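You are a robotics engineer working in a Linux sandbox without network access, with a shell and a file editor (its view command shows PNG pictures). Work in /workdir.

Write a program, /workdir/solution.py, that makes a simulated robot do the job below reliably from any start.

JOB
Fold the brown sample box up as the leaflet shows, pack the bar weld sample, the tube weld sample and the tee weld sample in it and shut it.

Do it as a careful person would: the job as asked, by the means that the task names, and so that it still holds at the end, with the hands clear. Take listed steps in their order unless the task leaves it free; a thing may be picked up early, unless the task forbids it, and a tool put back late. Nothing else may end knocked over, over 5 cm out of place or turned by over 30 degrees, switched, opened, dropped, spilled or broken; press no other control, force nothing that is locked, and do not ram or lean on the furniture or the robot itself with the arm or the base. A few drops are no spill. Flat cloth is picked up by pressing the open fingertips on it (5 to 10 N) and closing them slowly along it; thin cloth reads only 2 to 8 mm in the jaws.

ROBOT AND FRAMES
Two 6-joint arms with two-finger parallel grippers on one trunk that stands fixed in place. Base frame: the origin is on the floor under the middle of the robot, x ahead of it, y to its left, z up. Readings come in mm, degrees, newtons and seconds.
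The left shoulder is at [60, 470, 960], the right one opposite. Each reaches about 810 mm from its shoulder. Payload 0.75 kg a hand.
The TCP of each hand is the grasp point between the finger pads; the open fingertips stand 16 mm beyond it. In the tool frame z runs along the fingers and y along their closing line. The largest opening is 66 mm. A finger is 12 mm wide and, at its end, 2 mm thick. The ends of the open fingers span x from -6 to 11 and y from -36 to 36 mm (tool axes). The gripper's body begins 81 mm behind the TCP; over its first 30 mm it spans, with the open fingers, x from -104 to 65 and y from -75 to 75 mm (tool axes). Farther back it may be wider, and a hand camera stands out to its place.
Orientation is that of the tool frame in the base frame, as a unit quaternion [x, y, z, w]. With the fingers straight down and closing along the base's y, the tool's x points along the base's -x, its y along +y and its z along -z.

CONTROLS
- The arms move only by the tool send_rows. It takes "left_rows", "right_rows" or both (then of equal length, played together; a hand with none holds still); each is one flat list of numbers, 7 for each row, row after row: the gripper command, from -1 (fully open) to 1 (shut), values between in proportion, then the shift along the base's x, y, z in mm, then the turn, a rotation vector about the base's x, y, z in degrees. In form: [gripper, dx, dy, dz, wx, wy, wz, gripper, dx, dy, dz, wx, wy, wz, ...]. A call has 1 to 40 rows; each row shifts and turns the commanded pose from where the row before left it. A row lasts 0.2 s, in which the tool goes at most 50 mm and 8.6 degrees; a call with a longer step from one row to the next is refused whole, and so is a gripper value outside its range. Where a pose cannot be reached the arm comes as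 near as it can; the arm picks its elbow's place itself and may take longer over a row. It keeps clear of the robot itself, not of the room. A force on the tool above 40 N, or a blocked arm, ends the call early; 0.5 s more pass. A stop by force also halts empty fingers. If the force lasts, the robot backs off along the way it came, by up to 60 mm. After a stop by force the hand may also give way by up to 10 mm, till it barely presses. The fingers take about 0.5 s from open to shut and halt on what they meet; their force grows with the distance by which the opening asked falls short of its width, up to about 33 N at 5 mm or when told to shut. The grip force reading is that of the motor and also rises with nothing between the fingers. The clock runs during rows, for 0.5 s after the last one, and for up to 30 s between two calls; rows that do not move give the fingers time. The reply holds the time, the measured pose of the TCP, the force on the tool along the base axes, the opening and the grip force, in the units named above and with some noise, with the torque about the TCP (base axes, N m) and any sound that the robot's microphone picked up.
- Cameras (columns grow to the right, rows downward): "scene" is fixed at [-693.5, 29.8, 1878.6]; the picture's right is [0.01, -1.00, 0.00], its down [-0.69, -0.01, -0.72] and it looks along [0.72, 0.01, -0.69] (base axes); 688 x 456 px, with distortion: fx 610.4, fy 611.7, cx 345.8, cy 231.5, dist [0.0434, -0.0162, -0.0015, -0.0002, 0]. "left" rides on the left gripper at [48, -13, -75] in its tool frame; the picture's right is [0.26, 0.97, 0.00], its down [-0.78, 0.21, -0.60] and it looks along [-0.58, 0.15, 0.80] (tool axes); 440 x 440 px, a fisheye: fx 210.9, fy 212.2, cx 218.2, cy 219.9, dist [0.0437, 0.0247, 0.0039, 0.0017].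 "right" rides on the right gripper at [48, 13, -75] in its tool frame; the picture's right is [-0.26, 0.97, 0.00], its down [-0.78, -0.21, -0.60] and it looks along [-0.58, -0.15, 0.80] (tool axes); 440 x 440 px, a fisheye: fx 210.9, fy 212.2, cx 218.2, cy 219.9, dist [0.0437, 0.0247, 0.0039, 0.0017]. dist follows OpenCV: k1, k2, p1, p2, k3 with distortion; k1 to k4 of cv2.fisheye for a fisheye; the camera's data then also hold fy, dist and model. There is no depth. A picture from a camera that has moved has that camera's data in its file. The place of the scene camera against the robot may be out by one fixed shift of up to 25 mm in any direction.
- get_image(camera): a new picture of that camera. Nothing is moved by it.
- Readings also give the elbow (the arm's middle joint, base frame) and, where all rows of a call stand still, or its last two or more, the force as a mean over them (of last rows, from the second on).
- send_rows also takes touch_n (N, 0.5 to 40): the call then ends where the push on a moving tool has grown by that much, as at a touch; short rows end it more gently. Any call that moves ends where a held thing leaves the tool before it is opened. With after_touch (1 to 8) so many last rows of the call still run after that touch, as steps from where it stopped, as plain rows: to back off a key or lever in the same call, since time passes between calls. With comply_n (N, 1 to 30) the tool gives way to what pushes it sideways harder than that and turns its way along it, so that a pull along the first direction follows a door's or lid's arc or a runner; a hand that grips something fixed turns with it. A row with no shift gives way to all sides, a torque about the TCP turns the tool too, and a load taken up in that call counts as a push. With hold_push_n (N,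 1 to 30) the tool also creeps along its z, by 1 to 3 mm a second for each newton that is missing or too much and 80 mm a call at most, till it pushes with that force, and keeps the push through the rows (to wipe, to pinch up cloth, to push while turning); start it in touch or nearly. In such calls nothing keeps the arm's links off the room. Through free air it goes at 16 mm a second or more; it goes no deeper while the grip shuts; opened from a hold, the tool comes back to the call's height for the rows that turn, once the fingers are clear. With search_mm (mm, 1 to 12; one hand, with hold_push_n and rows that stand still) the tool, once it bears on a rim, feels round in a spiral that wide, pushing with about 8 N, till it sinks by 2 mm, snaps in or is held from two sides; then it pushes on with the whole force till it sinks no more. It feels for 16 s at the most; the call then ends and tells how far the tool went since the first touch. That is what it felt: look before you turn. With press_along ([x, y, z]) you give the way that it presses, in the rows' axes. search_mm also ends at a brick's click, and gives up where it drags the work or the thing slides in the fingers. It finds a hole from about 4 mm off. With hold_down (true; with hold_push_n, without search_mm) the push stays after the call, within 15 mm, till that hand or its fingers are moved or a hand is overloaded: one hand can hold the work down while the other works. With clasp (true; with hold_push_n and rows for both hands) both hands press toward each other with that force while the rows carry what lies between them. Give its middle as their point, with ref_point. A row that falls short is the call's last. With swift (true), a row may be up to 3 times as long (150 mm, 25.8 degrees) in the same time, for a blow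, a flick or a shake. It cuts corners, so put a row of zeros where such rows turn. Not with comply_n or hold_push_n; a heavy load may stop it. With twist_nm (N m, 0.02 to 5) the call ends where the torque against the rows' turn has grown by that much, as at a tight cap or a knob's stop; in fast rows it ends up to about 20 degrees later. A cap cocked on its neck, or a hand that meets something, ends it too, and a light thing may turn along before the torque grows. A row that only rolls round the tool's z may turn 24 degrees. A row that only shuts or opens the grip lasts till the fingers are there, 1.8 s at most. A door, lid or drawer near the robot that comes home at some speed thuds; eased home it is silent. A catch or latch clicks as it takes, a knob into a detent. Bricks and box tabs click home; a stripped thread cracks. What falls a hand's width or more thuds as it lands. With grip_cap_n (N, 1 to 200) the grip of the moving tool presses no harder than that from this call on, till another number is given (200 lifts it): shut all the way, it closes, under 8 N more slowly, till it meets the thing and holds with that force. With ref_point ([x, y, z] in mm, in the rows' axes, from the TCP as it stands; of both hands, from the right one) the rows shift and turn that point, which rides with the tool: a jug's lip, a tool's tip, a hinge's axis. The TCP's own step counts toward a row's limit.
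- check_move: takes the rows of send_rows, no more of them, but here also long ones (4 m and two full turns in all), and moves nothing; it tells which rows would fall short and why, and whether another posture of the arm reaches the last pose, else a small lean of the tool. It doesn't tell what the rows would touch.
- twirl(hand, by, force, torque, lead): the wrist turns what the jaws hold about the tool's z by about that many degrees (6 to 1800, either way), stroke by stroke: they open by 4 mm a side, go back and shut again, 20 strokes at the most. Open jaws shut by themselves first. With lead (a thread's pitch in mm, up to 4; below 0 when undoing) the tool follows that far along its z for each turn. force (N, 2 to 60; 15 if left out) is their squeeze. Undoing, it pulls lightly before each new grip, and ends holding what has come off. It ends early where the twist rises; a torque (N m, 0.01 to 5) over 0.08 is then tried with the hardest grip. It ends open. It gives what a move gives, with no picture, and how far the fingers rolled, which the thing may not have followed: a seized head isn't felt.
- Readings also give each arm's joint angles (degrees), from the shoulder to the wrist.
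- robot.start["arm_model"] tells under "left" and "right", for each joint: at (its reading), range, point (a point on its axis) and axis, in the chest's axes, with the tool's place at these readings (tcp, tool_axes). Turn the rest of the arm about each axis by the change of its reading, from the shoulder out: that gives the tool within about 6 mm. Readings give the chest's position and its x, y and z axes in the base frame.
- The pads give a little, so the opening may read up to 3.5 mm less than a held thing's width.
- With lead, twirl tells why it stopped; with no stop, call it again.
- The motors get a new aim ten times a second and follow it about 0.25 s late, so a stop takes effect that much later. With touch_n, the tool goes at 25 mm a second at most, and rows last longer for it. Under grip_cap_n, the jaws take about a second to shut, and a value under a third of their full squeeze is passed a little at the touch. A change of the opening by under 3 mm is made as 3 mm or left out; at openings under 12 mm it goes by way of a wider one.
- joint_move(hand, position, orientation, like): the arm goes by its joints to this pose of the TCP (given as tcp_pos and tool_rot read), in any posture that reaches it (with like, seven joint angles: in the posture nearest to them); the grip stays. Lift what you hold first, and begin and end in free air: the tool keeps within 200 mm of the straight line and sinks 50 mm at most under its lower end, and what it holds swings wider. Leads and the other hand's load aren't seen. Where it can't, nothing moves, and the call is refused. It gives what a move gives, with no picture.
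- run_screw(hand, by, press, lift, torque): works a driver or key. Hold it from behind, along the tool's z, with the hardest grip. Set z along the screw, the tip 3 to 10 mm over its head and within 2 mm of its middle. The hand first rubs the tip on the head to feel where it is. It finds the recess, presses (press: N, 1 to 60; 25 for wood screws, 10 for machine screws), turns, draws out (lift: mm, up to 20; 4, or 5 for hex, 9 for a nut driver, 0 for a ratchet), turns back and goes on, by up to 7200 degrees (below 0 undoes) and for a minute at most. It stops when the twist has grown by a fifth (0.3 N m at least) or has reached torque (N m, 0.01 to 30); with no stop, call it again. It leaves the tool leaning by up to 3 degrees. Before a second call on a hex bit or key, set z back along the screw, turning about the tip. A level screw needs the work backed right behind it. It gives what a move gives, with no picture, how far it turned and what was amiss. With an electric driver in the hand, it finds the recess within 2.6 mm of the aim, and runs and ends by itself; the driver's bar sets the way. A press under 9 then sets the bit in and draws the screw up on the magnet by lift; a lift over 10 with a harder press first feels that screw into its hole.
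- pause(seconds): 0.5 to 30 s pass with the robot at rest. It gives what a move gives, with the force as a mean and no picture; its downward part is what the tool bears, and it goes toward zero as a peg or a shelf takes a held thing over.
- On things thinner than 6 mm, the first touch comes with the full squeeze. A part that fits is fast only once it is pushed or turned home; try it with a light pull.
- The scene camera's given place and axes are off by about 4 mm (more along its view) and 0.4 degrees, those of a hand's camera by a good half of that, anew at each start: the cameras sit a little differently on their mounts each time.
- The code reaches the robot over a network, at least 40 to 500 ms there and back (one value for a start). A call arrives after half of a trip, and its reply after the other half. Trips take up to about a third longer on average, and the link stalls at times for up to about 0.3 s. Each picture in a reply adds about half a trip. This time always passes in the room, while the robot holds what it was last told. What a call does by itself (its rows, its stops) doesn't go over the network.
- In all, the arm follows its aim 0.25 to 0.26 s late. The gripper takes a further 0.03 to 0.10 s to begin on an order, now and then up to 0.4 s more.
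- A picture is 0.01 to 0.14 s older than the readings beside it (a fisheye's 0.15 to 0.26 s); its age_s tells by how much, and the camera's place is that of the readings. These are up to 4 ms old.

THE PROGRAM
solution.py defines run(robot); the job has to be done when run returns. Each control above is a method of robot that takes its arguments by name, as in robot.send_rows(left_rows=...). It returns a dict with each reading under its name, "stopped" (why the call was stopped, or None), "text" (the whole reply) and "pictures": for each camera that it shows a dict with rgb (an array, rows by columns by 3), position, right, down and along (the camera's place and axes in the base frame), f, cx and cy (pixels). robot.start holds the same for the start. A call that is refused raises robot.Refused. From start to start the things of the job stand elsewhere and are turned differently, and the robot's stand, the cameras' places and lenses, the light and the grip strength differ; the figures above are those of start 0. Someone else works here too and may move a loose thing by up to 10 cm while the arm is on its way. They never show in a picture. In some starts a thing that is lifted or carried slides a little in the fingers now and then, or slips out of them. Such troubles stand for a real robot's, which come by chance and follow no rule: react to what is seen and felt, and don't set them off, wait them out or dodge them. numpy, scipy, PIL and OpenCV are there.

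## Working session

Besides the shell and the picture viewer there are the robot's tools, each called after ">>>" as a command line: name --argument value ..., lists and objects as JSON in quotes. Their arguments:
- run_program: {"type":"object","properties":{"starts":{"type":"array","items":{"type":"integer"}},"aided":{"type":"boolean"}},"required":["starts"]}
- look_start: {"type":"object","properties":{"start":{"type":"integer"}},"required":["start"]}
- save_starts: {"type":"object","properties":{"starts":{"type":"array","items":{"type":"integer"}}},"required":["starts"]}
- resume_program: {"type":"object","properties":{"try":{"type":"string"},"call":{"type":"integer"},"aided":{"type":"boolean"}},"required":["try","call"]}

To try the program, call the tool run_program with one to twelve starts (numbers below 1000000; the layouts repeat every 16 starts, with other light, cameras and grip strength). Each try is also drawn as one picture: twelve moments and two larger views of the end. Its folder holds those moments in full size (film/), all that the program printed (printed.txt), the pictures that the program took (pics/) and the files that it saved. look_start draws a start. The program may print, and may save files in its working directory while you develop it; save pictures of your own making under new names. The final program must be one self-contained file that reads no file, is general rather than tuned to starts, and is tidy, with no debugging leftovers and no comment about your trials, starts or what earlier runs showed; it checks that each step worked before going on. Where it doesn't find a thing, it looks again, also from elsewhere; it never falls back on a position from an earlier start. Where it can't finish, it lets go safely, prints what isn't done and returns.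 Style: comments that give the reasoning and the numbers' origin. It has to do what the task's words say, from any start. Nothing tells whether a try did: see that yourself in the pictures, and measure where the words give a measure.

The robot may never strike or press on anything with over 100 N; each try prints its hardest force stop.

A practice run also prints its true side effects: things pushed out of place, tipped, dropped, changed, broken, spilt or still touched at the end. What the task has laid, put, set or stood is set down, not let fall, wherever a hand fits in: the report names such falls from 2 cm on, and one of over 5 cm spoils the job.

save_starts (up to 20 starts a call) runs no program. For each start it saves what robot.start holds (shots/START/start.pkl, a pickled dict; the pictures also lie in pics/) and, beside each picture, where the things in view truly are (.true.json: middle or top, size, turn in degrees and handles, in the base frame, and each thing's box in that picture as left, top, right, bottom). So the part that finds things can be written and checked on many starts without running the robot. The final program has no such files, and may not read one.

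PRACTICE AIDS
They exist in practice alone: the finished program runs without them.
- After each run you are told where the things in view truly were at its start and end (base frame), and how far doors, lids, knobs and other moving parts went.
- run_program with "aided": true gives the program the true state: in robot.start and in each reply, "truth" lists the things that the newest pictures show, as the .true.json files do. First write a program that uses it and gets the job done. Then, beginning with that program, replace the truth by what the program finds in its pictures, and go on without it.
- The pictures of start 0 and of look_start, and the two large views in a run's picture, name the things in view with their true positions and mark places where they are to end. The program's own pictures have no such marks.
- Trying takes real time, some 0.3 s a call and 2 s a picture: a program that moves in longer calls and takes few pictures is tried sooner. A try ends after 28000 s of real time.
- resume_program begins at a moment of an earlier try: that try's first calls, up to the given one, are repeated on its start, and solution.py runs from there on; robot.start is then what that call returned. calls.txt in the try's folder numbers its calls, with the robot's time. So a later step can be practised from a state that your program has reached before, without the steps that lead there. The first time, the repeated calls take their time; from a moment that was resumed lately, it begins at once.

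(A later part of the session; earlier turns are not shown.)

```bash
cd /workdir; sed -n 315,582p src/7_steps.py
```

```text
# ---------------------------------------------------------------- the steps

def spring_back(peak):
    """The angle that a crease keeps after some seconds at a peak angle, as measured."""
    return 0.66 * peak - 8.4


class Step:
    """A part of the job.  The job calls act() and check() until done() or out of patience."""

    patience = 6

    def __init__(self, job, title, *creases):
        self.job, self.title, self.creases, self.tries = job, title, creases, 0

    def angle(self, name):
        return self.job.tracker.angles()[name]

    def check(self):
        self.job.look()

    def close(self):
        """Called once the step has been seen to be done."""


class Raise(Step):
    """Lift a panel that lies on the bench, with one hand.

    The inner fingertip pins the card just inside the crease, the outer one
    closes on the panel's edge, and the hand rolls about the inner tip.
    """

    patience = 10
    # On a flat panel the pinning tip slides if the squeeze is much over half the press.
    # Pushing inward, by less than the bench's friction holds, takes load off it.
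    SQUEEZE, INWARD = 10, 0.33

    def __init__(self, job, name, span, goal, spots):
        super().__init__(job, f"fold up the {name}", name)
        self.name, self.span, self.goal = name, span, goal
        # The outer tip is to be on the bench and the inner one, with most of the load, on the card.
        self.level = -atan2(0.8 * CARD, span + 12)
        keys = [self.pin(4, lean, span + 4, up=up) for lean, up in ((-3, 90), (-3, 0), (25, 0), (48, 0))]
        self.pinching = alone(way for along in spots for way in ways(keys, *crease_frame(name, along)))

    def pin(self, u, lean, gap, opening=None, press=0, up=0):
        return across(u, CARD + up + 2 * max(0, sin(lean)), lean, gap, 1, (self.INWARD * press, -press), opening)

    def approach(self, hand, pose):
        hand.come(lifted(pose, 90 * Z), pose)

    def pinch(self, top):
        hand, = self.job.arrange(self.pinching)
        arm, start = hand.arm, self.angle(self.name)
        flat, span = start < 6, self.span * cos(start) + CARD * sin(start)
        wide, least_gap = min(OPEN, span + 12), span - 14

        def both_down(u, push=(0, 0), opening=None, up=0):
            return across(u, CARD / 2 + up, self.level, wide, 0, push, opening)

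        self.approach(hand, both_down(-span / 2, up=5))
        self.job.tracker.expect(nudged=[name for name in HINGES if self.name in lineage(name) and WIDTH[name] > 10])
        hand.play(both_down(-span / 2, (0, -12)), least=3)
        hand.feel_height()
        # The outer tip tends to stay put on the bench, so closing draws the hand outward.
        middle = -span / 2 - 2.5
        hand.play(both_down(-span / 2, (0, -18)), both_down(middle, (18 * self.INWARD, -18), span - 8),
                  least=3, cap=self.SQUEEZE if flat else 14)
        hand.follow()
        pivot, closed, lean = middle + (arm.opening() + PAD_GIVE) / 2, arm.opening(), self.level

        def roll(last, press):
            gap, first = arm.opening() + PAD_GIVE, -arm.push[2]
            hand.play(*(self.pin(pivot, lean + (last - lean) * t, gap, least_gap, first + (press - first) * t)
                        for t in steps((last - lean) / 5.5)))
            return last

        if flat and closed < span - 5:
            self.level += 0.9  # the inner tip was not down on the card
        else:
            lean = roll(20, 18)
            if flat and arm.opening() < span - 9:
                self.level += -0.8 if closed > span + 3 else 0.6  # a tip has slipped: the outer one, or the inner
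            else:
                lean = roll(top, 12)
                self.job.tracker.expect({self.name: spring_back(min(90, start + top + 4))})
                self.job.link.wait(4)
        # A leaning tip that is pressed into the crease sticks there; unloaded and set upright it comes free.
        hand.play(self.pin(pivot, lean, arm.opening() + PAD_GIVE, least_gap, 2), least=2)
        hand.play(self.pin(pivot, lean, min(OPEN, arm.opening() + 12), up=1), least=3, cap=FULL_GRIP)
        upright = self.pin(pivot, min(lean, 6), OPEN)
        hand.play(upright._replace(push=-4 * Z), backed(upright, 8), backed(upright, 80))


class Fold(Raise):
    """Fold a panel until it stays about upright: raise it, take it by its faces and overbend it."""

    DEPTH = 14     # of the grip; the rest of the panel must clear the jaws when bent over
    STEEPEST = 42  # lean at which the hand's body still clears the far wall
    HALF = 98      # a peak that leaves a side steep enough to turn the box by

    def __init__(self, job, name, goal=80, peak=148, width=None, spots=(0, -25, 25)):
        super().__init__(job, name, WIDTH[name], goal, spots)
        self.width, self.peak, self.bends = width or WIDTH[name], peak, 0
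        self.graspable = 17  # from this angle on the outer finger fits under the edge
        self.bending, self.half_bending = (self.ways_to_bend(top, spots) for top in (peak, self.HALF))

    def ways_to_bend(self, peak, spots):
        keys = [backed(self.entry(20), 45), self.entry(20)]
        keys += [self.held(angle) for angle in np.linspace(85, min(peak, 90 + self.STEEPEST), 3)]
        return alone(way for along in spots for way in ways(keys, *crease_frame(self.name, along)))

    def entry(self, angle):
        first = max(angle, 60)
        u, z = on_panel(-self.DEPTH, first, (angle - first) / 20, on_panel(self.width, angle))
        return across(u, max(z, 7.5), first - 90, 26)

    def held(self, angle):
        # Past the steepest lean the panel turns on between the jaws and pries them apart.
        askew = max(0, angle - 90 - self.STEEPEST)
        # Pressing down keeps the box from sliding away under the crease's spring.
        return across(*on_panel(self.width - self.DEPTH, angle, -self.DEPTH * sin(askew) / 2), angle - 90 - askew,
                      push=(0, -np.interp(angle, (70, 110, 150), (0, 9, 11))))

    def done(self):
        return self.angle(self.name) >= self.goal - (8 if self.bends >= 3 else 0)

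    def needs(self):
        return [self.pinching, self.bending][int(self.angle(self.name) >= self.graspable):]

    def act(self):
        if self.angle(self.name) < self.graspable:
            self.pinch(48)
            return
        try:
            self.overbend(self.peak + 5 * bool(self.bends), self.bending)
        except OutOfReach:
            if box_grips(self.job.tracker.angles())[1]:
                raise
            self.overbend(self.HALF, self.half_bending)

    def overbend(self, peak, need):
        hand, = self.job.arrange(need)
        start, last = self.angle(self.name), min(peak, 90 + self.STEEPEST)
        entry, first = self.entry(start), max(start, 60)
        hand.come(backed(entry, 45), entry)
        self.job.tracker.expect({self.name: start})
        self.graspable = min(start + 10, 55)  # should this grip miss, raise the panel further first
        hand.play(entry._replace(gap=0), least=3)
        hand.play(self.held(first), least=1 + (first - start) / 10)
        hand.check_grip(self.name)
        self.bends += peak >= self.peak
        hand.play(*(self.held(first + (last - first) * t) for t in steps(10)))
        if peak > last:
            hand.play(*(self.held(last + (peak - last) * t) for t in steps(5)), cap=8)
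        self.job.link.wait(5)
        hand.play(*(self.held(angle)._replace(push=NO_FORCE)
                    for angle in np.linspace(peak, spring_back(peak), 11)[1:]))
        hand.check_grip(self.name)
        self.job.tracker.assume({self.name: spring_back(peak) - 3}, 5)
        # A side's ears meet the bench while it is bent over, and stay splayed by this much.
        self.job.tracker.assume({panel.name: -8 * (peak > 130) for panel in PANELS if panel.parent == self.name}, 1.5)
        hand.let_go(20, 45)


class RaiseFront(Raise):
    """Raise the front wall till a finger fits under it, pinching it by the inner wall's foot."""

    # The outer tip must not slip up the inner wall, which would only fold over.
    SQUEEZE, INWARD = 14, 0.15

    def __init__(self, job):
        super().__init__(job, "front wall", WIDTH["front wall"] + WIDTH["wall top"] + CARD / 2, 19, [0])

    def done(self):
        return self.angle(self.name) >= self.goal

    def needs(self):
        return [self.pinching]

    def approach(self, hand, pose):
        # The inner wall's top edge overhangs its foot, so the hand comes down farther out.
        super().approach(hand, lifted(pose, -14 * Y))
        hand.play(pose, least=3)
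        hand.arm.trim()

    def act(self):
        self.pinch(48 - max(0, self.angle(self.name)) / 2)


class TurnEar(Step):
    """Turn an ear in by its top edge, while the other hand holds the box down."""

    PEAK = 148

    def __init__(self, job, side, end):
        self.wall, self.name = f"{side} side", f"{side} {end} ear"
        self.sign = vec(1 if side == "right" else -1, 1 if end == "back" else -1, 1)
        self.corner = vec(FLOOR_X, abs(PANEL[self.name].hinge[1]), CARD / 2) * self.sign
        super().__init__(job, f"turn in the {self.name}", self.name)
        keys = [backed(self.pose(85, -10, 26), 50)] + [self.pose(85, angle) for angle in (-10, 40, 95, self.PEAK)]
        holds = [way for x, y, heading in ((-62, -162, 0), (62, -162, 0), (0, 245, 180))
                 for swing, lean in ((0, 0), (0, -42), (-55, -42), (55, -42))
                 for way in ways([across(0, CARD, lean)], vec(x, y, 0), heading + swing)]
        self.need = together(ways(keys), holds)

    def pose(self, wall, angle, gap=0):
        up, out = vec(self.sign[0] * cos(wall), 0, sin(wall)), Y * self.sign[1]
        swing = turn(up * self.sign.prod(), angle)
        return Pose(self.corner + 25 * up + swing @ out * 36, swing @ tool_axes(-up, np.cross(up, out)), gap)

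    def done(self):
        return self.angle(self.name) >= 70

    def needs(self):
        return [self.need]

    def act(self):
        hand, holder = self.job.arrange(self.need)
        holder.hold_down(holder.way.keys[0], 18)
        wall, start = self.angle(self.wall), self.angle(self.name)
        entry = self.pose(wall, start, 30)
        hand.come(backed(entry, 50), entry)
        self.job.tracker.expect({self.name: start})
        hand.grip(entry, self.name)
        hand.play(*(self.pose(wall, start + (self.PEAK - start) * t) for t in steps((self.PEAK - start) / 6)))
        self.job.link.wait(4)
        hand.play(*(self.pose(wall, angle) for angle in np.linspace(self.PEAK, 88, 11)[1:]))
        hand.check_grip(self.name)
        self.job.tracker.assume({self.name: spring_back(self.PEAK) - 4}, 3)
        hand.let_go(16, 50)
        holder.play(lifted(holder.way.keys[0], 70 * Z))


class Latch(Step):
    """Roll the inner wall over the ears and press its tabs into the slots.

    The pusher stands the front wall up with its lower finger and lays the
    inner wall over with the upper one.  The other hand, which has held the box
    till then, pinches both walls together.  The narrow wall top folds last and
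    only under some 30 N from above; then the tabs drop in as the pinch eases.
    """

    LEAN = -65  # lays the lower finger's sloping back level
    LATCHED = {"front wall": 89, "wall top": 86, "inner wall": 94}
    SPRUNG = {"front wall": 52, "wall top": 30, "inner wall": 87}
    HOLD = across(96, CARD, 24)
    OVER = across(13, 66, 0, 50)
    PINCH = across(6.5, 14.6, 6, push=(0, -4))

    def __init__(self, job):
        super().__init__(job, "roll the inner wall over and latch it", "front wall")
        pushing = [backed(self.before(25), 50), self.before(25), self.pushing(-3, 28, 29), self.top(53)]
        self.need = [option for sign in (1, -1) for option in together(
            ways(pushing, *crease_frame("front wall", -50 * sign)),
            ways([self.hold(sign), self.OVER, self.PINCH], *crease_frame("front wall", 62 * sign)))]

    def hold(self, sign):
        return lifted(self.HOLD, -42 * sign * X)

    def pushing(self, u, z, gap=OPEN, push=(0, 0)):
        return across(u, z, self.LEAN, gap, -1, push)

    def under(self, angle, outside, push=(0, 0)):
        """At the front wall's outer face; a low wall is taken farther out, lest the floor lift."""
        u, z = on_panel(np.interp(angle, (30, 90), (42, 27.5)), angle, outside)
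```

```bash
cd /workdir; cat src/8_job.py
```

```text
# ------------------------------------------------------------------ the job

DOWN = tool_axes(-Z, Y)
OTHER = dict(zip(SIDES, SIDES[::-1]))
HIGH = 1060          # fingertips at this height pass over the leaflet's stand
LOOK_DISTANCE = 320  # from here a hand's camera takes in the whole blank


def overhead(side, x, y, lean=0, spin=0):
    """A pose high over the bench, given for the left hand and mirrored for the right."""
    tip = vec(x, y if side == "left" else -y, HIGH)
    out = unit((tip - SHOULDER[side]) * (1, 1, 0))
    return Pose(tip, turn(np.cross(out, Z), lean) @ DOWN @ turn(Z, spin))


# Between them these views, from both hands, cover the bench as far as the arms reach.
SURVEY = ((330, 80, 0), (450, 120, 20), (440, 330, 25), (330, 400, 0))


class Job:
    """Runs the steps in their order, and does the looking and travelling for them."""

    def __init__(self, robot):
        self.link, self.tracker, self.bench = Link(robot), Tracker(), None
        self.arms = {side: Arm(self.link, side) for side in SIDES}
        self.mounts = {}
        for side, arm in self.arms.items():
            (tcp, tool), (eye, axes) = arm.reading(), camera_pose(robot.start["pictures"][side])
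            self.mounts[side] = (eye - tcp) @ tool - TIP, tool.T @ axes
        self.busy = "left"  # the hand that last worked at the box
        self.caution = 0    # mm of margin asked for on top, after a move has fallen short
        self.alarms = 0     # close views that did not fit, since an action last went through
        self.searches = self.clearings = 0
        self.viewpoints = {side: [] for side in SIDES}  # joint angles of the latest looks
        self.packing = Pack(self)
        self.stages = [  # within a stage the order is free
            [Fold(self, f"{side} side") for side in SIDES],
            [TurnEar(self, side, end) for end in ("back", "front") for side in SIDES],
            # The inner wall must stand about upright for the jaws to span it and the front wall.
            # Only in the middle do the fingers pass between the ears.
            [Fold(self, "inner wall", goal=79, peak=145, width=46.5, spots=[0])],
            [RaiseFront(self)], [Latch(self)],
            # The wings must stand steep enough to pass inside the sides.  The flap is left
            # to spring outward, for its rubbing on the inner wall is what keeps the lid shut.
            [*(Fold(self, f"{side} wing", goal=81, peak=146) for side in SIDES), Fold(self, "flap", goal=52, peak=114)],
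            [BendBack(self)], [self.packing], [Shut(self)]]
        self.steps = list(itertools.chain(*self.stages))  # those still to do

    # Moving

    def hand_room(self, arm, tips, tools, load=0):
        """Clearance of a hand, in each of some poses, from everything known; load is a held thing's radius."""
        balls, radii = np.concatenate([hand_balls(tips, tools, OPEN), tips[:, None]], 1), np.r_[HAND_RADII, load]
        other = self.arms[OTHER[arm.side]].aimed()
        apart = norm(balls[:, :, None] - hand_balls(other.tip, other.tool, other.gap)) - HAND_RADII
        room = (apart.min(2) - radii).min(1) - HAND_GAP
        if self.bench:
            above = (balls[..., 2] - radii).min(1) - self.tracker.height()
            room = np.min([room, above, self.bench.room(balls, radii),
                           cloud_room(balls, radii, self.tracker.shape().cloud())], 0)
        return room

    def travel(self, arm, pose, rest=0, load=0):
        """Go to a pose by the joints: directly if that is clear, else over the top."""
        arm.regain_command()
        arm.bias, arm.push = np.zeros(6), NO_FORCE

        def raised(end, height):
            tip = np.maximum(end.tip, (-np.inf, -np.inf, self.tracker.height() + height))
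            return nearest_joints(arm.side, tip, end.tool)

        def clearance(route):
            marks = [forward(arm.side, a + (b - a) * t) for a, b in zip([arm.aim] + route, route)
                     for t in steps(abs(b - a).max() / 6)]
            tips, tools = (np.array([mark[k] for mark in marks]) for k in (0, 1))
            return min(self.hand_room(arm, tips, tools, load).min(), 20)

        goal = raised(pose, 0)
        routes = [[goal]] + [[raised(arm.aimed(), height), raised(pose, height), goal]
                             for height in (90, 140, 220, HIGH - BENCH_HEIGHT)]
        route = max(enumerate(routes), key=lambda item: clearance(item[1]) - 2 * item[0])[1]
        arm.gap, start = pose.gap, arm.aim
        try:
            arm.send(arm.sweep(route), rest, cap=FULL_GRIP)
        except Setback:
            arm.send(arm.sweep([(arm.aim + start) / 2]))  # back the way it came, out of the tight spot
            raise

    def park(self, arm):
        pose = overhead(arm.side, 300, 520)
        if norm(arm.aimed().tip - pose.tip) > 10:
            self.travel(arm, pose)

    def make_room(self, *sides):
        self.busy = sides[0]
        if len(sides) == 1:
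            self.park(self.arms[OTHER[sides[0]]])

    def withdraw(self):
        """Let go and back off from wherever the hands are, the one on top first."""
        for arm in sorted(self.arms.values(), key=lambda arm: -arm.aimed().tip[2]):
            pose = arm.aimed()
            if pose.tip[2] < self.tracker.height() + 200:
                arm.gap, arm.push = min(OPEN, arm.opening() + 18), NO_FORCE
                route = [nearest_joints(arm.side, backed(pose, 30).tip + up * Z, pose.tool) for up in (5, 80)]
                try:
                    arm.send([arm.order(arm.aim)], rest=2, cap=FULL_GRIP)
                    arm.send(arm.sweep(route))
                except Setback as setback:
                    print(f"While backing off: {setback}.")

    # Looking

    def picture(self, arm):
        picture = self.link.robot.get_image(camera=arm.side)["pictures"][arm.side]
        return self.tracker.corrected(View(arm.side, picture, self.mounts[arm.side], arm.opening()))

    def adopt_offsets(self):
        for side, arm in self.arms.items():
            arm.offsets = self.tracker.mean[ERRORS[side]][:6].copy()

    def view_of(self, arm, unlike=()):
        """A picture that takes in most of the box from above, unlike those from some joint angles."""
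        cloud, wobble, mount = self.tracker.shape().cloud(), self.tracker.wobble(), self.mounts[arm.side]
        doubt = (wobble ** 2).sum(1)
        out = unit((cloud.mean(0) - SHOULDER[arm.side]) * (1, 1, 0))
        tilt, bearing, spin, ahead, drawn = np.array([
            (*slant, spin, ahead, drawn) for spin in range(0, 360, 30) for ahead in (0, 60) for drawn in (0, 0.5)
            for slant in ((0, 0), (15, 0), (30, 0), (25, 70), (25, -70), (45, 0), (45, 35), (45, -35))], float).T
        focus = cloud.mean(0) + np.outer(drawn, doubt @ cloud / doubt.sum() - cloud.mean(0))
        tools = turn(Z, bearing) @ turn(np.cross(out, Z), tilt) @ DOWN @ turn(Z, spin)
        tips = focus - tools @ (LOOK_DISTANCE * Z + mount[0]) + tools[..., 0] * ahead[:, None]
        q = inverse(arm.side, tips, tools)
        # A crease in doubt is measured only where its panel would move across the line of sight.
        seen = in_sight(cloud, tips, tools, mount, OPEN)
        telling = norm(np.cross(unit(cloud - (tips + tools @ mount[0])[:, None]), wobble))
        merit = 600 * seen.mean(1) + 300 * (seen * telling) @ np.sqrt(doubt) / (doubt.sum() + 20)
        if len(unlike):
            merit += norm((q[:, None] - np.array(unlike)) * (3, 3, 2, 1.5, 2, 0.7)).min(1) - tilt
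        else:
            merit -= abs(q - arm.aim).max(1) / 2 + 4 * tilt
        merit += 50 * np.minimum(0, np.minimum(joint_margin(q) - 5, self.hand_room(arm, tips, tools) - 25))
        self.travel(arm, Pose(tips[merit.argmax()], tools[merit.argmax()]), rest=2)
        return self.picture(arm)

    def glance(self, arm, unlike, reaches, anywhere=False):
        """Take a view and update the tracker from it; return it if that has worked."""
        try:
            view = self.view_of(arm, unlike)
        except Setback as setback:
            print(f"On the way to a viewpoint: {setback}.")
            return None
        if not (any(self.tracker.observe(view, reach) for reach in reaches) or anywhere and self.tracker.relocate(view)):
            return None
        self.adopt_offsets()
        self.bench.spot_samples(view)
        return view

    def look(self, afresh=False):
        """Find the box again and measure its creases; look from elsewhere till that works."""
        self.tracker.may_have_moved()
        arm = self.arms[self.busy]
        tried = self.viewpoints[arm.side] = self.viewpoints[arm.side][-2:] * afresh
        for attempt in range(6):
            if attempt == 3:  # perhaps other creases have changed than were meant to
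                self.tracker.outcomes = [{}]
                self.tracker.doubt([name for name, angle in self.tracker.angles().items() if angle > 10])
            view = self.glance(arm, tried, (55, 150), anywhere=attempt > 0)
            tried.append(arm.aim)
            if view:
                return view
            self.park(self.arms[OTHER[arm.side]])
        raise GiveUp("the box is not to be recognised")

    def confirm(self, arm):
        """From close by, put the box's place right; someone may even have moved it."""
        if not self.tracker.confirm(self.picture(arm)):
            self.alarms += 1
            if self.alarms <= 2:  # after two fresh looks at the box, it is the close view that misleads
                raise Setback("the box is not where it was seen")
        self.adopt_offsets()

    def overviews(self, spin=0):
        for arm in self.arms.values():
            self.make_room(arm.side)
            for spot in SURVEY:
                self.travel(arm, overhead(arm.side, *spot, spin), rest=2)
                yield self.picture(arm)

    def survey(self):
        """Find the blank, calibrate both arms on it, and map the bench."""
        for arm in self.arms.values():
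            arm.regain_command()
            pose = arm.aimed()
            arm.send(arm.sweep([nearest_joints(arm.side, np.maximum(pose.tip, (-np.inf, -np.inf, HIGH)), pose.tool)]))
        for _ in range(3):
            views, self.tracker = list(self.overviews()), Tracker()
            if self.tracker.find_blank(views):
                break
        else:
            raise GiveUp("the flat box was not found")
        self.adopt_offsets()
        self.bench = Bench(self.tracker, views)
        for arm in self.arms[self.busy], self.arms[OTHER[self.busy]]:
            self.make_room(arm.side)
            taken = [view.joints for view in views if view.side == arm.side]
            for _ in range(4):
                views.append(self.glance(arm, taken, (30,)) or self.look())
                taken.append(arm.aim)
        self.bench = Bench(self.tracker, views)
        if len(self.bench.samples) < self.unpacked():
            self.search(self.unpacked())
        self.choose_first_side()

    def unpacked(self):
        return Pack.COUNT - len(self.packing.packed)

    def search(self, count):
        """Look the bench over till so many samples are known, the fingers each time hiding another part."""
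        self.searches += 1
        for view in self.overviews(spin=(0, 60, -60)[self.searches % 3]):
            self.bench.spot_samples(view)
            if len(self.bench.samples) >= count:
                break

    def samples_in_tray(self):
        """The x, in the box frame, of each sample that shows in the tray."""
        self.make_room(self.busy)
        view, (x, y, yaw) = self.look(), self.tracker.place()
        grid = bench_grid(2, self.tracker.height() + CARD, 130, vec(x, y), vec(x, y))
        inside = (abs((grid - (x, y, 0)) @ turn(Z, yaw))[..., :2] < (FLOOR_X, FLOOR_Y)).all(-1)
        return [(blob.centre - (x, y)) @ (cos(yaw), sin(yaw)) for blob in grey_blobs(view, grid, inside)]

    # Running the steps

    def margins(self, need):
        return ease(need, self.bench, self.tracker.place()[None])[:, 0] if need else np.zeros(0)

    def plan_move(self, need):
        """The grip and path of the first move toward a place that suits a need, and that place."""
        planner = Planner(self.bench, *box_grips(self.tracker.angles()))
        later = [other for step in self.steps if not step.done() for other in step.needs()]
        goal = planner.target([need] + later, self.caution + 3)
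        if goal is None:
            raise OutOfReach()
        return *planner.first_leg(goal), planner.places[goal]

    def clear_the_way(self, need):
        """Put aside the sample that most keeps the box from a place that suits a need."""
        if not self.bench.samples or self.clearings >= 10:
            raise OutOfReach()

        def prospect(absent):
            with self.bench.without(absent):
                planner = Planner(self.bench, *box_grips(self.tracker.angles()))
                within = planner.hops < 99
                margin = ease(need, self.bench, planner.places[within]).max(0) - self.caution
                return margin.max() >= 3, (margin.clip(max=15) - planner.distance(planner.home)[within] / 25).max()

        (enough, _), sample = max(((prospect([sample]), sample) for sample in self.bench.samples), key=lambda p: p[0])
        with self.bench.without([sample] if enough else self.bench.samples):
            places = np.array([self.tracker.place()])
            if self.margins(need).max() < self.caution:
                _, path, goal = self.plan_move(need)
                places = np.r_[places, path, [goal]]
            option = need[ease(need, self.bench, places[-1:]).argmax()]
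        height = self.tracker.height()
        swept = [placed(Shape(self.tracker.angles()).fine_cloud()[::4], places, height).reshape(-1, 3)]
        swept += [placed(way.balls - np.outer(way.radii, Z), places[-1:], height)[0] for way in option
                  if isinstance(way, Way)]
        self.clearings += 1
        set_aside(self, sample, np.concatenate(swept))

    def hands_for(self, need, park=True):
        # Options are listed by preference; an equally safe earlier one wins.
        option = need[np.minimum(self.margins(need), self.caution + 15).argmax()]
        if park:
            self.make_room(*(way.side for way in option))
        return [Hand(self, way) for way in option]

    def arrange(self, need, park=True):
        """Slide the box, if need be, to where an option can be done; return that option's hands."""
        if not need:
            raise OutOfReach()
        for _ in range(8):
            if self.margins(need).max() >= self.caution:
                return self.hands_for(need, park)
            # A sample that has been lost sight of might be swept off the bench.
            if len(self.bench.samples) < self.unpacked() and self.searches < 6:
                self.search(self.unpacked())
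            try:
                grip, path, _ = self.plan_move(need)
            except OutOfReach:
                self.clear_the_way(need)
                continue
            self.make_room(grip.side)
            (carry if box_grips(self.tracker.angles())[1] else drag)(Hand(self, grip), path)
            self.look()
        raise Setback("the box does not go where it is moved")

    def attempt(self, step):
        """One try at a step, ending with a look at how it went."""
        if step.tries == step.patience:
            raise GiveUp(f"it did not work in {step.tries} tries")
        step.tries += 1
        try:
            step.act()
            self.alarms = 0
            step.check()
        except OutOfReach:
            # Let the others of its stage go first, and make do with a little less margin.
            stage = next(stage for stage in self.stages if step in stage)
            left = sum(other in stage for other in self.steps)
            step.tries, self.caution = step.tries - 1, self.caution - 6 / left
            if self.caution < -16:
                raise GiveUp("the box cannot be brought within reach") from None
            self.steps.insert(left - 1, self.steps.pop(0))
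        except Setback as setback:
            print(f"To {step.title}: {setback}; looking again.")
            self.caution = max(self.caution, 0) + 12 * ("short" in str(setback))
            self.withdraw()
            self.tracker.doubt(step.creases)
            self.look(afresh=True)

    def choose_first_side(self):
        """The flat blank can be slid but not turned, so begin with a side that is easy as it lies."""
        planner = Planner(self.bench, *box_grips(self.tracker.angles()))
        places = planner.places[planner.hops < 99]
        self.steps[:2] = sorted(self.steps[:2], key=lambda side: -min(20, ease(side.bending, self.bench, places).max()))

    def run(self):
        try:
            self.survey()
            while self.steps:
                if self.steps[0].done():
                    self.steps.pop(0).close()
                    self.caution = 0
                else:
                    self.attempt(self.steps[0])
            print("The box is folded, packed and shut.")
        except (Setback, GiveUp) as trouble:
            print(f"Stopped: {trouble}. Not done: {'; '.join(step.title for step in self.steps)}.")
            self.withdraw()
        for arm in self.arms.values():
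            try:
                self.park(arm)
            except Setback as setback:
                print(f"The {arm.side} hand is not parked: {setback}.")


def run(robot):
    Job(robot).run()
```

```bash
cd /workdir; cat dv.py; cat s; cat o; cat cfg.txt; cat stub.py; cat build.sh; cat ed.py; ls runs | tail -40
```

```text
"""Development harness: logs against the truth, saves states for resume. Not part of the final program."""
import os; os.environ['OMP_NUM_THREADS']=os.environ['OPENBLAS_NUM_THREADS']='1'
import pickle,glob,traceback,time,sys,numpy as np,cv2
cv2.setNumThreads(1)
import sol; from sol import *
OUT=open('out.txt','w'); TR=open('trace.txt','w')
def say(*a): print(*a,file=OUT,flush=True); print('#',*a,file=TR,flush=True)
NAME=lambda n:n.replace('brown sample box ','').replace('brown sample ','').replace('lid wing','wing').replace('lid flap','flap')
AB=lambda n:''.join(w[0] for w in n.split()) if ' ' in n else n
f0=lambda v:','.join(f'{x:.0f}' for x in v); f1=lambda v:','.join(f'{x:.1f}' for x in v)
class Proxy:
    def __init__(s,r): s.r=r; s.start=r.start; s.Refused=r.Refused; s.n=0; s.T={}; s.shown={}; s.job=None; s.time=0; s.note(r.start); s.pics=[]; s.servo=[]
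    def note(s,r):
        s.time=r.get('time',s.time)
        for t in r.get('truth') or []: s.T[NAME(t['name'])]=t
    def true(s): return {n:t['now'] for n,t in s.T.items() if 'now' in t}
    def place(s): b=s.T['box']; return vec(*b['centre'][:2],b['yaw'])
    def diff(s):
        if 'box' not in s.T: return ''
        v={AB(n):round(a) for n,a in s.true().items()}; b=s.T['box']; v['@']=f0(s.place())+(f"t{b['tilt']}" if b['tilt'] else '')
        v.update({n[:3]:f0([*t['centre'],t['yaw']]) for n,t in s.T.items() if 'weld' in n or n=='leaflet'})
        ch={k:a for k,a in v.items() if (a!=s.shown.get(k) if isinstance(a,str) else abs(a-s.shown.get(k,0))>1)}; s.shown.update(ch)
        return ' '.join(f'{k}={a}' for k,a in ch.items())
    def __getattr__(s,f):
        def call(**kw):
            r=getattr(s.r,f)(**kw); s.n+=1; s.note(r); fr=sys._getframe(1); names=[]
            while fr and len(names)<2:
                if fr.f_code.co_name not in ('move','send','play','wait','picture','w','call'): names.append(fr.f_code.co_name+(f':{fr.f_lineno}' if not names else ''))
                fr=fr.f_back
            L=f'{s.n} '+names[0]
            if f=='send_rows':
                h='left' if 'left_rows' in kw else 'right'; a=s.job.arms[h]; s.job.link.readings=r; B=turn(Z,s.job.tracker.place()[2])
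                L+=f" {h[0]} e{f0((forward(h,a.joints())[0]-a.aimed().tip)@B)} F{f0(vec(*r[h+'_wrist_force'])@B)} g{r[h+'_finger_gap']}"
                s.servo.append((h,a.aim.copy(),inverse(h,a.told[0]+a.told[1]@TIP,a.told[1])+a.offsets,a.joints(),a.push.copy(),a.lead.copy(),a.bias.copy(),names[0],vec(*r[h+'_wrist_force'])))
            if f=='get_image': s.pics.append((s.n,kw['camera'],r['pictures'][kw['camera']],dict(s.T),pickle.dumps(s.job.tracker.__dict__))); L+=f' pic{len(s.pics)-1}'
            ex=[l[:170] for l in r['text'].split('\n') if l.startswith('heard') or 'out of reach' in l]+([r['stopped'][:80]] if r['stopped'] else [])
            print(L,*ex,s.diff(),file=TR,flush=True)
            if ex and not(r['stopped'] and 'left the tool' in r['stopped']): print(' ',s.n,*ex,file=OUT,flush=True)
            return r
        return call
def wrapm(cls,name,before=None,after=None):
    f=getattr(cls,name)
    def w(self,*a,**k):
        if before: before(self,*a)
        r=f(self,*a,**k)
        if after: after(self,r,*a)
        return r
    setattr(cls,name,w)
KEEP=('tries','bends','graspable','packed','start')
def run(robot):
    P=Proxy(robot); S={}; resumed=robot.start['time']>0.5
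    if resumed:
        d=open('/workdir/cfg.txt').read().split(); old={}
        for f in [f for k in d for f in glob.glob(f'/workdir/runs/{k}*/states.pkl')]: old.update({(f,n):v for n,v in pickle.load(open(f,'rb')).items()})
        key=min(old,key=lambda k:abs(old[k]['time']-robot.start['time'])+norm(vec(*old[k]['readings']['left_tcp_pos'])-robot.start['left_tcp_pos'])); st=old[key]; P.start=st['start']; P.n=key[1]; P.T={**st['T'],**P.T}; say('resume',key,st['time'],robot.start['time'])
    job=P.job=Job(P); total=len(job.steps); start=P.start
    def dump():
        pickle.dump(S,open('states.pkl','wb')); pickle.dump(P.servo,open('servo.pkl','wb')); pickle.dump((job.mounts,P.pics),open('pics.pkl','wb'))
    def errs():
        if 'box' not in P.T: return f'@{f0(job.tracker.place())} '+' '.join(f'{AB(n)}={a:.0f}' for n,a in job.tracker.angles().items() if abs(a)>5)
        e=job.tracker.place()-P.place(); e[2]=wrap(e[2]); e[:2]=e[:2]@turn(Z,P.place()[2])[:2,:2]; A=job.tracker.angles(); st=job.steps[0] if job.steps else None
        mine=[getattr(st,'name','')]+{Latch:['front wall','wall top','inner wall'],BendBack:['back wall'],Shut:['back wall','lid']}.get(type(st),[])
        return f'@{f0(P.place())} e{f0(e)} '+' '.join(f'{AB(n)}={a:.0f}({A[n]-a:+.0f})' for n,a in P.true().items() if n in mine or abs(A[n]-a)>7)
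    def save(step):
        if hasattr(sol,'STOP') and sol.STOP(step): raise KeyboardInterrupt
        S[P.n]=dict(time=P.time,T=dict(P.T),start={**start,'pictures':{k:{**v,'rgb':0} for k,v in start['pictures'].items()}},readings={k:v for k,v in job.link.readings.items() if k!='pictures'},tracker=pickle.dumps(job.tracker.__dict__),
            bench=(job.bench.inside.astype('f2'),job.bench.standing.astype('f2'),[tuple(x) for x in job.bench.samples]),arms=pickle.dumps({h:{k:v for k,v in a.__dict__.items() if k!='link'} for h,a in job.arms.items()}),busy=job.busy,left=len(job.steps),
            step={k:(v-1 if k=='tries' else pickle.loads(pickle.dumps(v))) for k,v in step.__dict__.items() if k in KEEP}); dump()
        say(f"[{P.n}] {P.time:.0f}s {AB(getattr(step,'name',type(step).__name__))}#{step.tries}")
    for cls in (Fold,RaiseFront,TurnEar,Latch,BendBack,Pack,Shut): wrapm(cls,'act',before=save)
    wrapm(Arm,'order',after=lambda s,r,*a:setattr(s,'told',r[1:]))
    wrapm(Job,'look',after=lambda s,r,*a:say('  look',P.n,errs()))
    wrapm(Job,'confirm',after=lambda s,r,*a:print('#  confirm',errs(),file=TR,flush=True))
    wrapm(Tracker,'observe',after=lambda s,r,v,*a:r or say('  unexplained',P.n,a))
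    wrapm(Planner,'first_leg',after=lambda s,r,*a:say(f'  move {r[0].side[0]} {f0(job.tracker.place())} > {f0(r[1][-1])}'))
    wrapm(Job,'arrange',after=lambda s,r,need,*a:print('#  hands',[(h.arm.side[0],f0(h.way.origin),int(h.way.flip[0])) for h in r if hasattr(h.way,'origin')],f'{s.margins(need).max():.0f}',file=TR,flush=True))
    def surveyed(s,r):
        say('survey',P.n,errs(),f'h{s.tracker.height():.1f}',f1(s.arms['left'].offsets),f1(s.arms['right'].offsets),[f0([*k.centre,k.heading,k.length,k.width]) for k in s.bench.samples],[n[:3]+f0([*t['centre'][:2],t['yaw']]) for n,t in P.T.items() if 'weld' in n])
    wrapm(Job,'survey',after=surveyed); sol.print=lambda t:(say('!',P.n,t),print(t))
    if resumed:
        job.tracker.__dict__.update(pickle.loads(st['tracker'])); b=job.bench=Bench.__new__(Bench); b.tracker=job.tracker; b.inside,b.standing=(x.astype('f4') for x in st['bench'][:2]); b.set_samples([Sample(*x) for x in st['bench'][2]])
        for h,d in pickle.loads(st['arms']).items(): job.arms[h].__dict__.update(d)
        job.link.readings=st['readings']; job.busy=st['busy']; job.steps=job.steps[-st['left']:]; job.steps[0].__dict__.update(st['step']); job.survey=lambda:None
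    if os.path.exists('/workdir/tweak.py'): exec(open('/workdir/tweak.py').read(),{**vars(sol),'sol':sol,'job':job,'P':P,'say':say})
    try: job.run()
    except KeyboardInterrupt: say('stop')
    except Exception: say(traceback.format_exc()[-900:])
    finally: dump(); say('end',P.n,f'{P.time:.0f}s cpu{time.process_time():.0f}',' '.join(f'{AB(n)}={a:.0f}' for n,a in P.true().items()))
#!/usr/bin/env python3
"""compact summary of runs: ./s 056"""
import sys,glob,re
for d in sorted(glob.glob(f'/workdir/runs/{sys.argv[1]}*/out.txt')):
    out=[]; cur=''; print('==',d.split('/')[-2])
    for l in open(d):
        l=l.rstrip()
        m=re.match(r'\[(\d+)\] (\d+)s (\S+)#(\d+)',l)
        if m: out.append(cur); cur=f'[{m[1]}]{m[3]}'; name=m[3]; res=''; continue
        if l.startswith('survey'): cur=' '.join(l.split()[:6]); name=''; continue
        if l.startswith('  move'): cur+=' m'; continue
        if l.startswith('  unexpl'): cur+='?'; continue
        if l.startswith('  look'):
            k=re.findall(r'(\w+)=(-?\d+)(?:\(([-+]\d+)\))?',l); keep={'Latch':('fw','wt','iw'),'BendBack':('bw',),'Shut':('bw','lid'),'Pack':()}.get(name,(name,))
            s=' '.join((f'{a}=' if a!=name else '')+b+(f'({c})' if c and abs(int(c))>4 else '') for a,b,c in k if a in keep or (c and abs(int(c))>10))
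            cur=re.sub(r' >[^!]*?(?= m|$)','',cur) if cur.endswith(' m') else cur
            cur+=' >'+s; continue
        if 'heard' in l: cur+=' '+l.split('heard: ')[1][:14]; continue
        if l.startswith('!'): cur+=' !'+re.sub(r'\(the readings.*|; looking again|To [^:]*: |Not done.*|the force on the tool passed its limit','',l[2:])[:90]; continue
        if re.match(r'  \d+ stopped',l): continue
        out.append(cur); cur=l[:400]
    print(' '.join(out+[cur]))
#!/bin/bash
for d in /workdir/runs/$1*/; do echo "== $(basename $d)"; cat $d/${2:-out}.txt; done
061_start5
import sys; sys.path.insert(0,'/workdir')
def run(robot):
    import dv; dv.run(robot)
#!/bin/bash
cd /workdir; cat src/[1-8]_*.py > sol.py; python3 -c "import sol" && wc -l sol.py
def sub(f,a,b):
    s=open(f).read(); assert s.count(a)==1,(f,a[:60],s.count(a)); open(f,'w').write(s.replace(a,b))
def between(f,a,b,new):
    s=open(f).read(); i=s.index(a); j=s.index(b,i); open(f,'w').write(s[:i]+new+s[j:])
A,V,B,P,S,J=('/workdir/src/'+n+'.py' for n in '2_arm 4_vision 5_bench 6_planner 7_steps 8_job'.split())
059_start12
059_start14
059_start15
059_start4
059_start6
060_start0
061_start0
061_start10
061_start2
061_start3
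061_start5
061_start6
061_start7
061_start8
062_start5
063_start5
064_start32
064_start33
064_start35
064_start36
064_start38
064_start41
064_start42
064_start43
064_start44
064_start45
064_start46
064_start47
065_start48
065_start49
065_start50
065_start51
065_start52
065_start53
065_start54
065_start55
065_start56
065_start58
065_start59
065_start62
```

```bash
cd /workdir; cp sol.py old/sol_065.py; for r in 065_start51 065_start52 065_start50 065_start53; do echo == $r; awk '/BendBack#1/{f=1} f{print} /look/{if(f&&c++>=0&&/bw=/)exit}' runs/$r/trace.txt | grep -v "travel\|view_of" | cut -c1-170 | head -24; done
```

```text
== 065_start51
# [422] 924s BendBack#1
#  hands [('l', '-92,82,0', 1)] 4
424 confirm:2318 pic70 
#  confirm @380,101,3 e-6,0,-0 bw=0(+0)
425 come:1313 l e3,1,-2 F6,-16,-8 g24.3 
426 trim:360 l e2,1,-1 F7,-14,-8 g24.3 
427 trim:360 l e0,1,-1 F4,-8,-5 g24.3 
428 grip:1337 l e0,0,-0 F4,-10,0 g2.1 
429 act:1939 l e1,4,-3 F2,-1,5 g2.1 bw=14 @=376,178,1t25
430 act:1940 @=375,178,1t25
431 act:1941 l e1,2,1 F-5,13,6 g2.1 bw=-1 @=381,105,3t1
432 let_go:1347 l e-0,1,-1 F-4,9,4 g18.3 @=381,104,3
433 let_go:1348 l e-1,-0,-1 F-6,17,3 g18.3 
#   look 435 @381,104,3 e-4,1,1 bw=-0(-0)
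== 065_start52
# [415] 910s BendBack#1
#  hands [('l', '-92,82,0', -1)] 1
417 confirm:2318 pic72 
#  confirm @374,100,5 e2,0,1 bw=-0(-0)
418 come:1313 l e0,-5,2 F5,-15,-2 g24.1 
419 trim:360 l e0,-3,2 F2,-10,0 g24.1 @=374,101,5
420 trim:360 l e1,-1,1 F3,-13,7 g24.1 
421 grip:1337 l e1,-1,1 F2,-8,6 g1.9 @=375,101,5
422 act:1939 l e-3,6,-5 F3,-2,4 g2.2 bw=14 @=363,182,4t23
423 act:1940 @=362,182,4t23
424 act:1941 l e1,4,3 F-5,14,11 g1.9 bw=-1 @=375,108,6t2
425 let_go:1347 l e2,3,3 F-3,9,10 g18.1 @=375,107,6t2
426 let_go:1348 l e2,4,-5 F-7,19,2 g18.1 @=375,107,6
#   look 428 @375,107,6 e0,3,0 bw=-0(-0)
== 065_start50
# [412] 830s BendBack#1
#   move l 476,163,27 > 416,73,-26
414 confirm:2318 pic70 
#  confirm @481,158,26 e-3,6,1 bw=-0(+0)
415 come:1313 l e-2,-2,1 F-1,0,3 g25.5 
416 trim:360 l e0,1,-3 F2,-10,-5 g25.5 
417 trim:360 l e-0,0,-2 F-1,-0,-5 g25.5 
418 grip:1337 l e-0,0,-1 F-0,-2,-0 g1.8 @=480,157,26
419 take_along:1330 l e-0,1,-1 F-1,-5,-0 g1.8 @=417,69,-26
420 let_go:1347 l e-2,1,-0 F3,-1,-3 g19.8 
421 let_go:1348 l e-1,0,-1 F-0,-0,-6 g19.8 
#   look 423 @417,69,-26 e-4,3,0 bw=0(+0)
== 065_start53
# [417] 958s BendBack#1
#   move l 433,98,20 > 448,203,-2
419 confirm:2318 pic70 
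#  confirm @438,98,20 e-5,2,0 bw=0(-0)
420 come:1313 l e-2,1,1 F2,-2,3 g25.8 
421 trim:360 l e-2,0,-0 F-2,4,3 g25.8 
422 trim:360 l e1,3,-3 F-4,11,3 g25.8 
423 grip:1337 l e1,3,-3 F-3,10,3 g1.7 @=439,99,20
424 take_along:1330 l e-1,2,-2 F-4,4,0 g1.7 @=453,203,-2
425 let_go:1347 l e-1,1,-2 F-5,2,3 g19.7 @=453,202,-2
426 let_go:1348 l e-1,3,-2 F-1,1,-6 g19.7 
#   look 428 @453,202,-2 e-5,1,0 bw=0(-0)
```

```bash
cd /workdir; cat src/2_arm.py; cat src/3_box.py | head -90
```

```text
# -------------------------------------------------------------------- arms

OPEN = 66
PAD_GIVE = 1.5   # by which a moderate grip reads less than the thing's width
FULL_GRIP = 200  # as grip_cap_n, this lifts the cap

# Where the fingertips are to be, their opening, and the force they are to exert.
Pose = namedtuple("Pose", "tip tool gap push", defaults=(OPEN, NO_FORCE))

# The joints are springs with friction.  Fitted to commands and readings, in
# degrees: the lag from friction, its growth and the sag per N m of the arm's
# own weight, and the give per N m of a push.
LAG = vec(0.28, 0, 0.15, 0.22, 0.05, 0.3)
LAG_PER_NM = vec(0, 0.09, 0.06, 0, 0.1, 0)
SAG_PER_NM = vec(0, 0.14, 0.17, 0, 0.06, 0)
GIVE_PER_NM = vec(0.72, 0.24, 0.26, 1.15, 1.04, 2.9)


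def own_weight(tool, axes, places):
    """Torque in N m that the links (about 0.8 kg each) put on each joint."""
    shoulder, _, elbow, wrist = places[:4]
    links = ((2, shoulder + 0.68 * (elbow - shoulder), 0.8), (3, (elbow + wrist) / 2, 0.85),
             (6, wrist + tool @ vec(-10, 0, 100), 0.8))
    torque = np.zeros(6)
    for carriers, centre, mass in links:
        lever = np.cross(axes[:carriers], centre - places[:carriers])
        torque[:carriers] -= lever[:, 2] * 9.81e-3 * mass
    return torque


class Link:
    """The robot's calls, with the latest readings and a count of clicks heard."""

    def __init__(self, robot):
        self.robot, self.readings, self.clicks, self.arms = robot, robot.start, 0, []

    def move(self, name, **arguments):
        try:
            self.readings = getattr(self.robot, name)(**arguments)
        except self.robot.Refused as refusal:
            raise Setback(f"{name} was refused: {refusal}") from None
        for line in self.readings["text"].splitlines():
            if line.startswith("heard"):
                self.clicks += line.count("click")
        return self.readings

    def wait(self, seconds):
        self.move("pause", seconds=seconds)


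class Arm:
    """One arm, moved in true coordinates.

    The force readings are mostly friction, so pushes are not felt for: each
    joint is told to go as far past its aim as the push will bend it back.
    """

    def __init__(self, link, side):
        self.link, self.side = link, side
        link.arms.append(self)
        self.offsets = np.zeros(6)  # true less read joint angles; the tracker sets them
        self.lead = np.zeros(6)     # the way each joint last moved, -1 to 1
        self.bias = np.zeros(6)     # what trim() has added to the commands
        self.rise = 0               # mm by which the bench feels higher than it looks
        self.gap, self.push, self.cap = OPEN, NO_FORCE, FULL_GRIP
        self.lose_command()

    def reading(self):
        tool = Rotation.from_quat(self.link.readings[self.side + "_tool_rot"]).as_matrix()
        return vec(*self.link.readings[self.side + "_tcp_pos"]), tool

    def joints(self):
        tcp, tool = self.reading()
        return inverse(self.side, tcp + tool @ TIP, tool) + self.offsets

    def opening(self):
        return self.link.readings[self.side + "_finger_gap"]

    def force(self):
        return norm(vec(*self.link.readings[self.side + "_wrist_force"]))

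    def aimed(self):
        return Pose(*forward(self.side, self.aim)[:2], self.gap, self.push)

    def error(self):
        return forward(self.side, self.joints())[0] - self.aimed().tip

    def lose_command(self):
        """Rows add up from the commanded pose, which is now only roughly known."""
        self.command, self.aim, self.adrift = self.reading(), self.joints(), True
        self.push = NO_FORCE

    def regain_command(self):
        """A joint move, to be made in free air, sets the commanded pose outright."""
        if self.adrift:
            tcp, tool = self.reading()
            self.link.move("joint_move", hand=self.side, position=tcp.tolist(),
                           orientation=Rotation.from_matrix(tool).as_quat().tolist(),
                           like=list(self.link.readings[self.side + "_joint angles"]))
            self.command, self.aim, self.adrift = (tcp, tool), self.joints(), False

    def order(self, q, firm=False):
        """The opening and TCP pose to command so that the joints truly come to q."""
        tip, tool, axes, places = forward(self.side, q)
        weight = own_weight(tool, axes, places)
        bend = np.cross(axes, tip - places) @ self.push / 1000 * GIVE_PER_NM
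        # Friction opposes the last motion, or the push when that is meant to be firm.
        self.lead = np.clip(10 * bend if firm else self.lead + 10 * (q - self.aim), -1, 1)
        self.aim = q
        told = (q - self.offsets + self.bias + bend - SAG_PER_NM * weight
                + self.lead * (LAG + LAG_PER_NM * abs(weight)))
        tip, tool = forward(self.side, told)[:2]
        return self.gap, tip - tool @ TIP, tool

    def trace(self, poses, pace=25, least=1, firm=False):
        """Orders along straight lines: pace mm and 6 degrees a row, least rows a pose."""
        orders = []
        for pose in poses:
            start = self.aimed()
            swing = rotation_vector(pose.tool @ start.tool.T)
            gap = start.gap or self.opening()
            for t in steps(max(least, norm(pose.tip - start.tip) / pace, norm(swing) / 6)):
                q = inverse(self.side, start.tip + (pose.tip - start.tip) * t,
                            turn_by(swing * t) @ start.tool)
                if joint_margin(q) < -20 or abs(q - self.aim).max() > 60:
                    self.lose_command()
                    raise Setback(f"the {self.side} arm would fall short")
                self.gap = pose.gap and gap + (pose.gap - gap) * t
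                self.push = start.push + (pose.push - start.push) * t
                orders.append(self.order(q, firm))
        return orders

    def sweep(self, path):
        """Orders that run evenly by the joints through a list of joint angles."""
        orders = []
        for goal in path:
            start = self.aim
            marks = [forward(self.side, start + (goal - start) * t) for t in np.linspace(0, 1, 7)]
            rows = 6 * max(max(norm(b[0] - a[0]) / 45, norm(rotation_vector(b[1] @ a[1].T)) / 7.8)
                           for a, b in zip(marks, marks[1:]))
            orders += [self.order(start + (goal - start) * t) for t in steps(rows)]
        return orders

    def rows(self, orders):
        """Rows for as many orders as fit in a call, and the order behind each row."""
        (tcp, tool), rows, owners = self.command, [], []
        for index, (gap, next_tcp, next_tool) in enumerate(orders):
            shift, swing = next_tcp - tcp, rotation_vector(next_tool @ tool.T)
            count = len(steps(max(norm(shift) / 49, norm(swing) / 8.5)))
            if len(owners) + count > 40:
                break
            rows += [1 - 2 * np.clip(gap / OPEN, 0, 1), *shift / count, *swing / count] * count
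            owners += [index] * count
            tcp, tool = next_tcp, next_tool
        return [float(value) for value in rows], owners

    def send(self, orders, rest=0, cap=None):
        """Play orders, then stand still for rest rows; cap limits the squeeze."""
        orders = orders + orders[-1:] * rest
        options = {} if cap in (None, self.cap) else {"grip_cap_n": cap}
        self.cap = cap or self.cap
        restarts = 0
        while orders:
            rows, owners = self.rows(orders)
            reply = self.link.move("send_rows", **{self.side + "_rows": rows}, **options)
            options, stopped = {}, reply["stopped"]
            # Under a push the command lies some mm beyond the hand, so a slight shortfall does no harm.
            shortfalls = re.findall(r"short by ([\d.]+) mm and ([\d.]+) deg", reply["text"])
            short = any(float(mm) > 6 or float(degrees) > 3 for mm, degrees in shortfalls)
            self.adrift |= bool(shortfalls)
            # Any stop sets both hands' commanded poses to the measured ones.
            if stopped and "left the tool" in stopped and restarts < 3:
                # Card that rolls or slides between the jaws counts as lost; go on.
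                row = re.search(r"row (\d+)", stopped)
                orders = orders[owners[min(int(row[1]), len(owners)) - 1] if row else owners[-1]:]
                restarts += 1
                for arm in self.link.arms:
                    arm.command, arm.adrift = arm.reading(), True
                    if arm is not self:
                        arm.send([arm.order(arm.aim)])
            elif stopped or short or "out of reach" in reply["text"] and not shortfalls:
                for arm in self.link.arms if stopped else [self]:
                    arm.lose_command()
                raise Setback(stopped or f"the {self.side} arm fell short")
            else:
                self.command, orders = orders[owners[-1]][1:], orders[owners[-1] + 1:]

    def play(self, *poses, pace=25, least=1, firm=False, rest=0, cap=None):
        self.send(self.trace(poses, pace, least, firm), rest, cap)

    def trim(self, tolerance=1.5):
        """In free air, take out what the readings show to be left of the error."""
        for _ in range(2):
            if norm(self.error()) < tolerance:
                break
            # A joint that fell short is told to go further; one that overshot only has to turn back.
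            error = self.aim - self.joints()
            self.bias = self.bias + 0.8 * error * (error * self.lead > 0)
            self.lead = np.clip(self.lead + 8 * error, -1, 1)
            self.send([self.order(self.aim)], rest=1)


# ----------------------------------------------------------------- the box

CARD = 3.0  # thickness; the hinges lie in its middle

# Panels of the flat blank, measured in pictures of it: name, parent, a point of
# the hinge, the way the panel extends from there, and its outline.  An angle is
# positive when the panel has been folded up and inward.
Panel = namedtuple("Panel", "name parent hinge outward outline")


def centred(name, parent, hinge_y, outward, right_half):
    half = np.array(right_half, float)
    return [Panel(name, parent, vec(0, hinge_y, CARD / 2), outward,
                  np.r_[half, half[::-1] * (-1, 1)])]


def paired(name, parent, hinge, outward, right_outline):
    outline = np.array(right_outline, float)
    return [Panel(f"{side} {name}", parent.format(side), vec(*hinge, CARD / 2) * (sign, 1, 1),
                  outward * (sign, 1, 1), (outline * (sign, 1))[::sign])
            for side, sign in (("right", 1), ("left", -1))]


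PANELS = (
    centred("floor", None, 0, Y, [(91.5, 81.5), (91.5, -81.5)])
    + paired("side", "floor", (91.5, 0), X, [(91.5, 78.3), (140, 78.3), (140, -78.3), (91.5, -78.3)])
    + paired("front ear", "{} side", (116, -78.3), -Y,
             [(94, -78.3), (138.5, -78.3), (137.7, -118), (129.5, -138.8), (94, -138.8)])
    + paired("back ear", "{} side", (116, 78.3), Y,
             [(94, 133.5), (129, 133.5), (137.7, 113), (138.5, 78.3), (94, 78.3)])
    + centred("front wall", "floor", -81.5, -Y, [(92, -81.5), (92, -129.6)])
    + centred("wall top", "front wall", -129.6, -Y, [(90, -129.6), (90, -136.5)])
    + centred("inner wall", "wall top", -136.5, -Y,
              [(87.5, -136.5), (87.5, -183), (69, -183), (67, -186), (35, -186), (33, -183)])
    + centred("back wall", "floor", 81.5, Y, [(92, 129.7), (92, 81.5)])
    + centred("lid", "back wall", 129.7, Y, [(87, 282), (87, 129.7)])
    + paired("wing", "lid", (87, 219), X,
             [(87, 276.5), (127, 260.5), (127, 179), (113.5, 154), (98.7, 138.2), (87, 133.5)])
    + centred("flap", "lid", 282, Y, [(72, 322.5), (82, 284)]))
PANEL = {panel.name: panel for panel in PANELS}
INDEX = {panel.name: index for index, panel in enumerate(PANELS)}
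HINGES = [panel.name for panel in PANELS[1:]]
WIDTH = {panel.name: ((panel.outline - panel.hinge[:2]) @ panel.outward[:2]).max() for panel in PANELS}
CHART_ORIGIN = vec(-160, -200)


def lineage(name):
    return lineage(PANEL[name].parent) + [name] if name else []


def chart_blank():
    """Which panel lies at each square mm of the flat blank; -1 for none."""
    chart = np.zeros((540, 320), np.uint8)
    for index, panel in enumerate(PANELS):
        cv2.fillPoly(chart, [np.round(panel.outline - CHART_ORIGIN).astype(np.int32)], index + 1)
    return chart.astype(int) - 1


def mark_edges(spacing, inset):
    """Points along the panels' outlines, with their outward normals and panels."""
    points, normals, owners = [], [], []
    for index, panel in enumerate(PANELS):
        for a, b in zip(panel.outline, np.roll(panel.outline, -1, 0)):
            length, along = norm(b - a), unit(b - a)
            if length > 12:
                for s in np.linspace(inset, length - inset, int(length / spacing) + 2):
                    points.append((*(a + along * s), CARD / 2))
                    normals.append((-along[1], along[0], 0))
                    owners.append(index)
    return np.array(points), np.array(normals), np.array(owners)


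def mark_faces():
    """Points about 40 mm apart that stand for the whole card in collision checks."""
    points, _, owners = mark_edges(40, 0)
    inner = np.array([(x, y, CARD / 2) for x in (-45, 0, 45) for y in (-40, 0, 40, 170, 210, 250)])
    points = np.r_[points, inner]
    owners = np.r_[owners, np.where(inner[:, 1] < 100, INDEX["floor"], INDEX["lid"])]
    kept = np.unique(np.round(points[:, :2] / 22), axis=0, return_index=True)[1]
    return points[kept], owners[kept]


CHART = chart_blank()
EDGE_POINTS, EDGE_NORMALS, EDGE_OWNERS = mark_edges(9, 3)
FACE_POINTS, FACE_OWNERS = mark_faces()
MOVED_BY = np.array([[hinge in lineage(panel.name) for hinge in HINGES] for panel in PANELS])

# Points where the card's outline shows from some eye.  along follows the edge,
# away leaves the card at right angles to the line of sight, and on_bench tells
```

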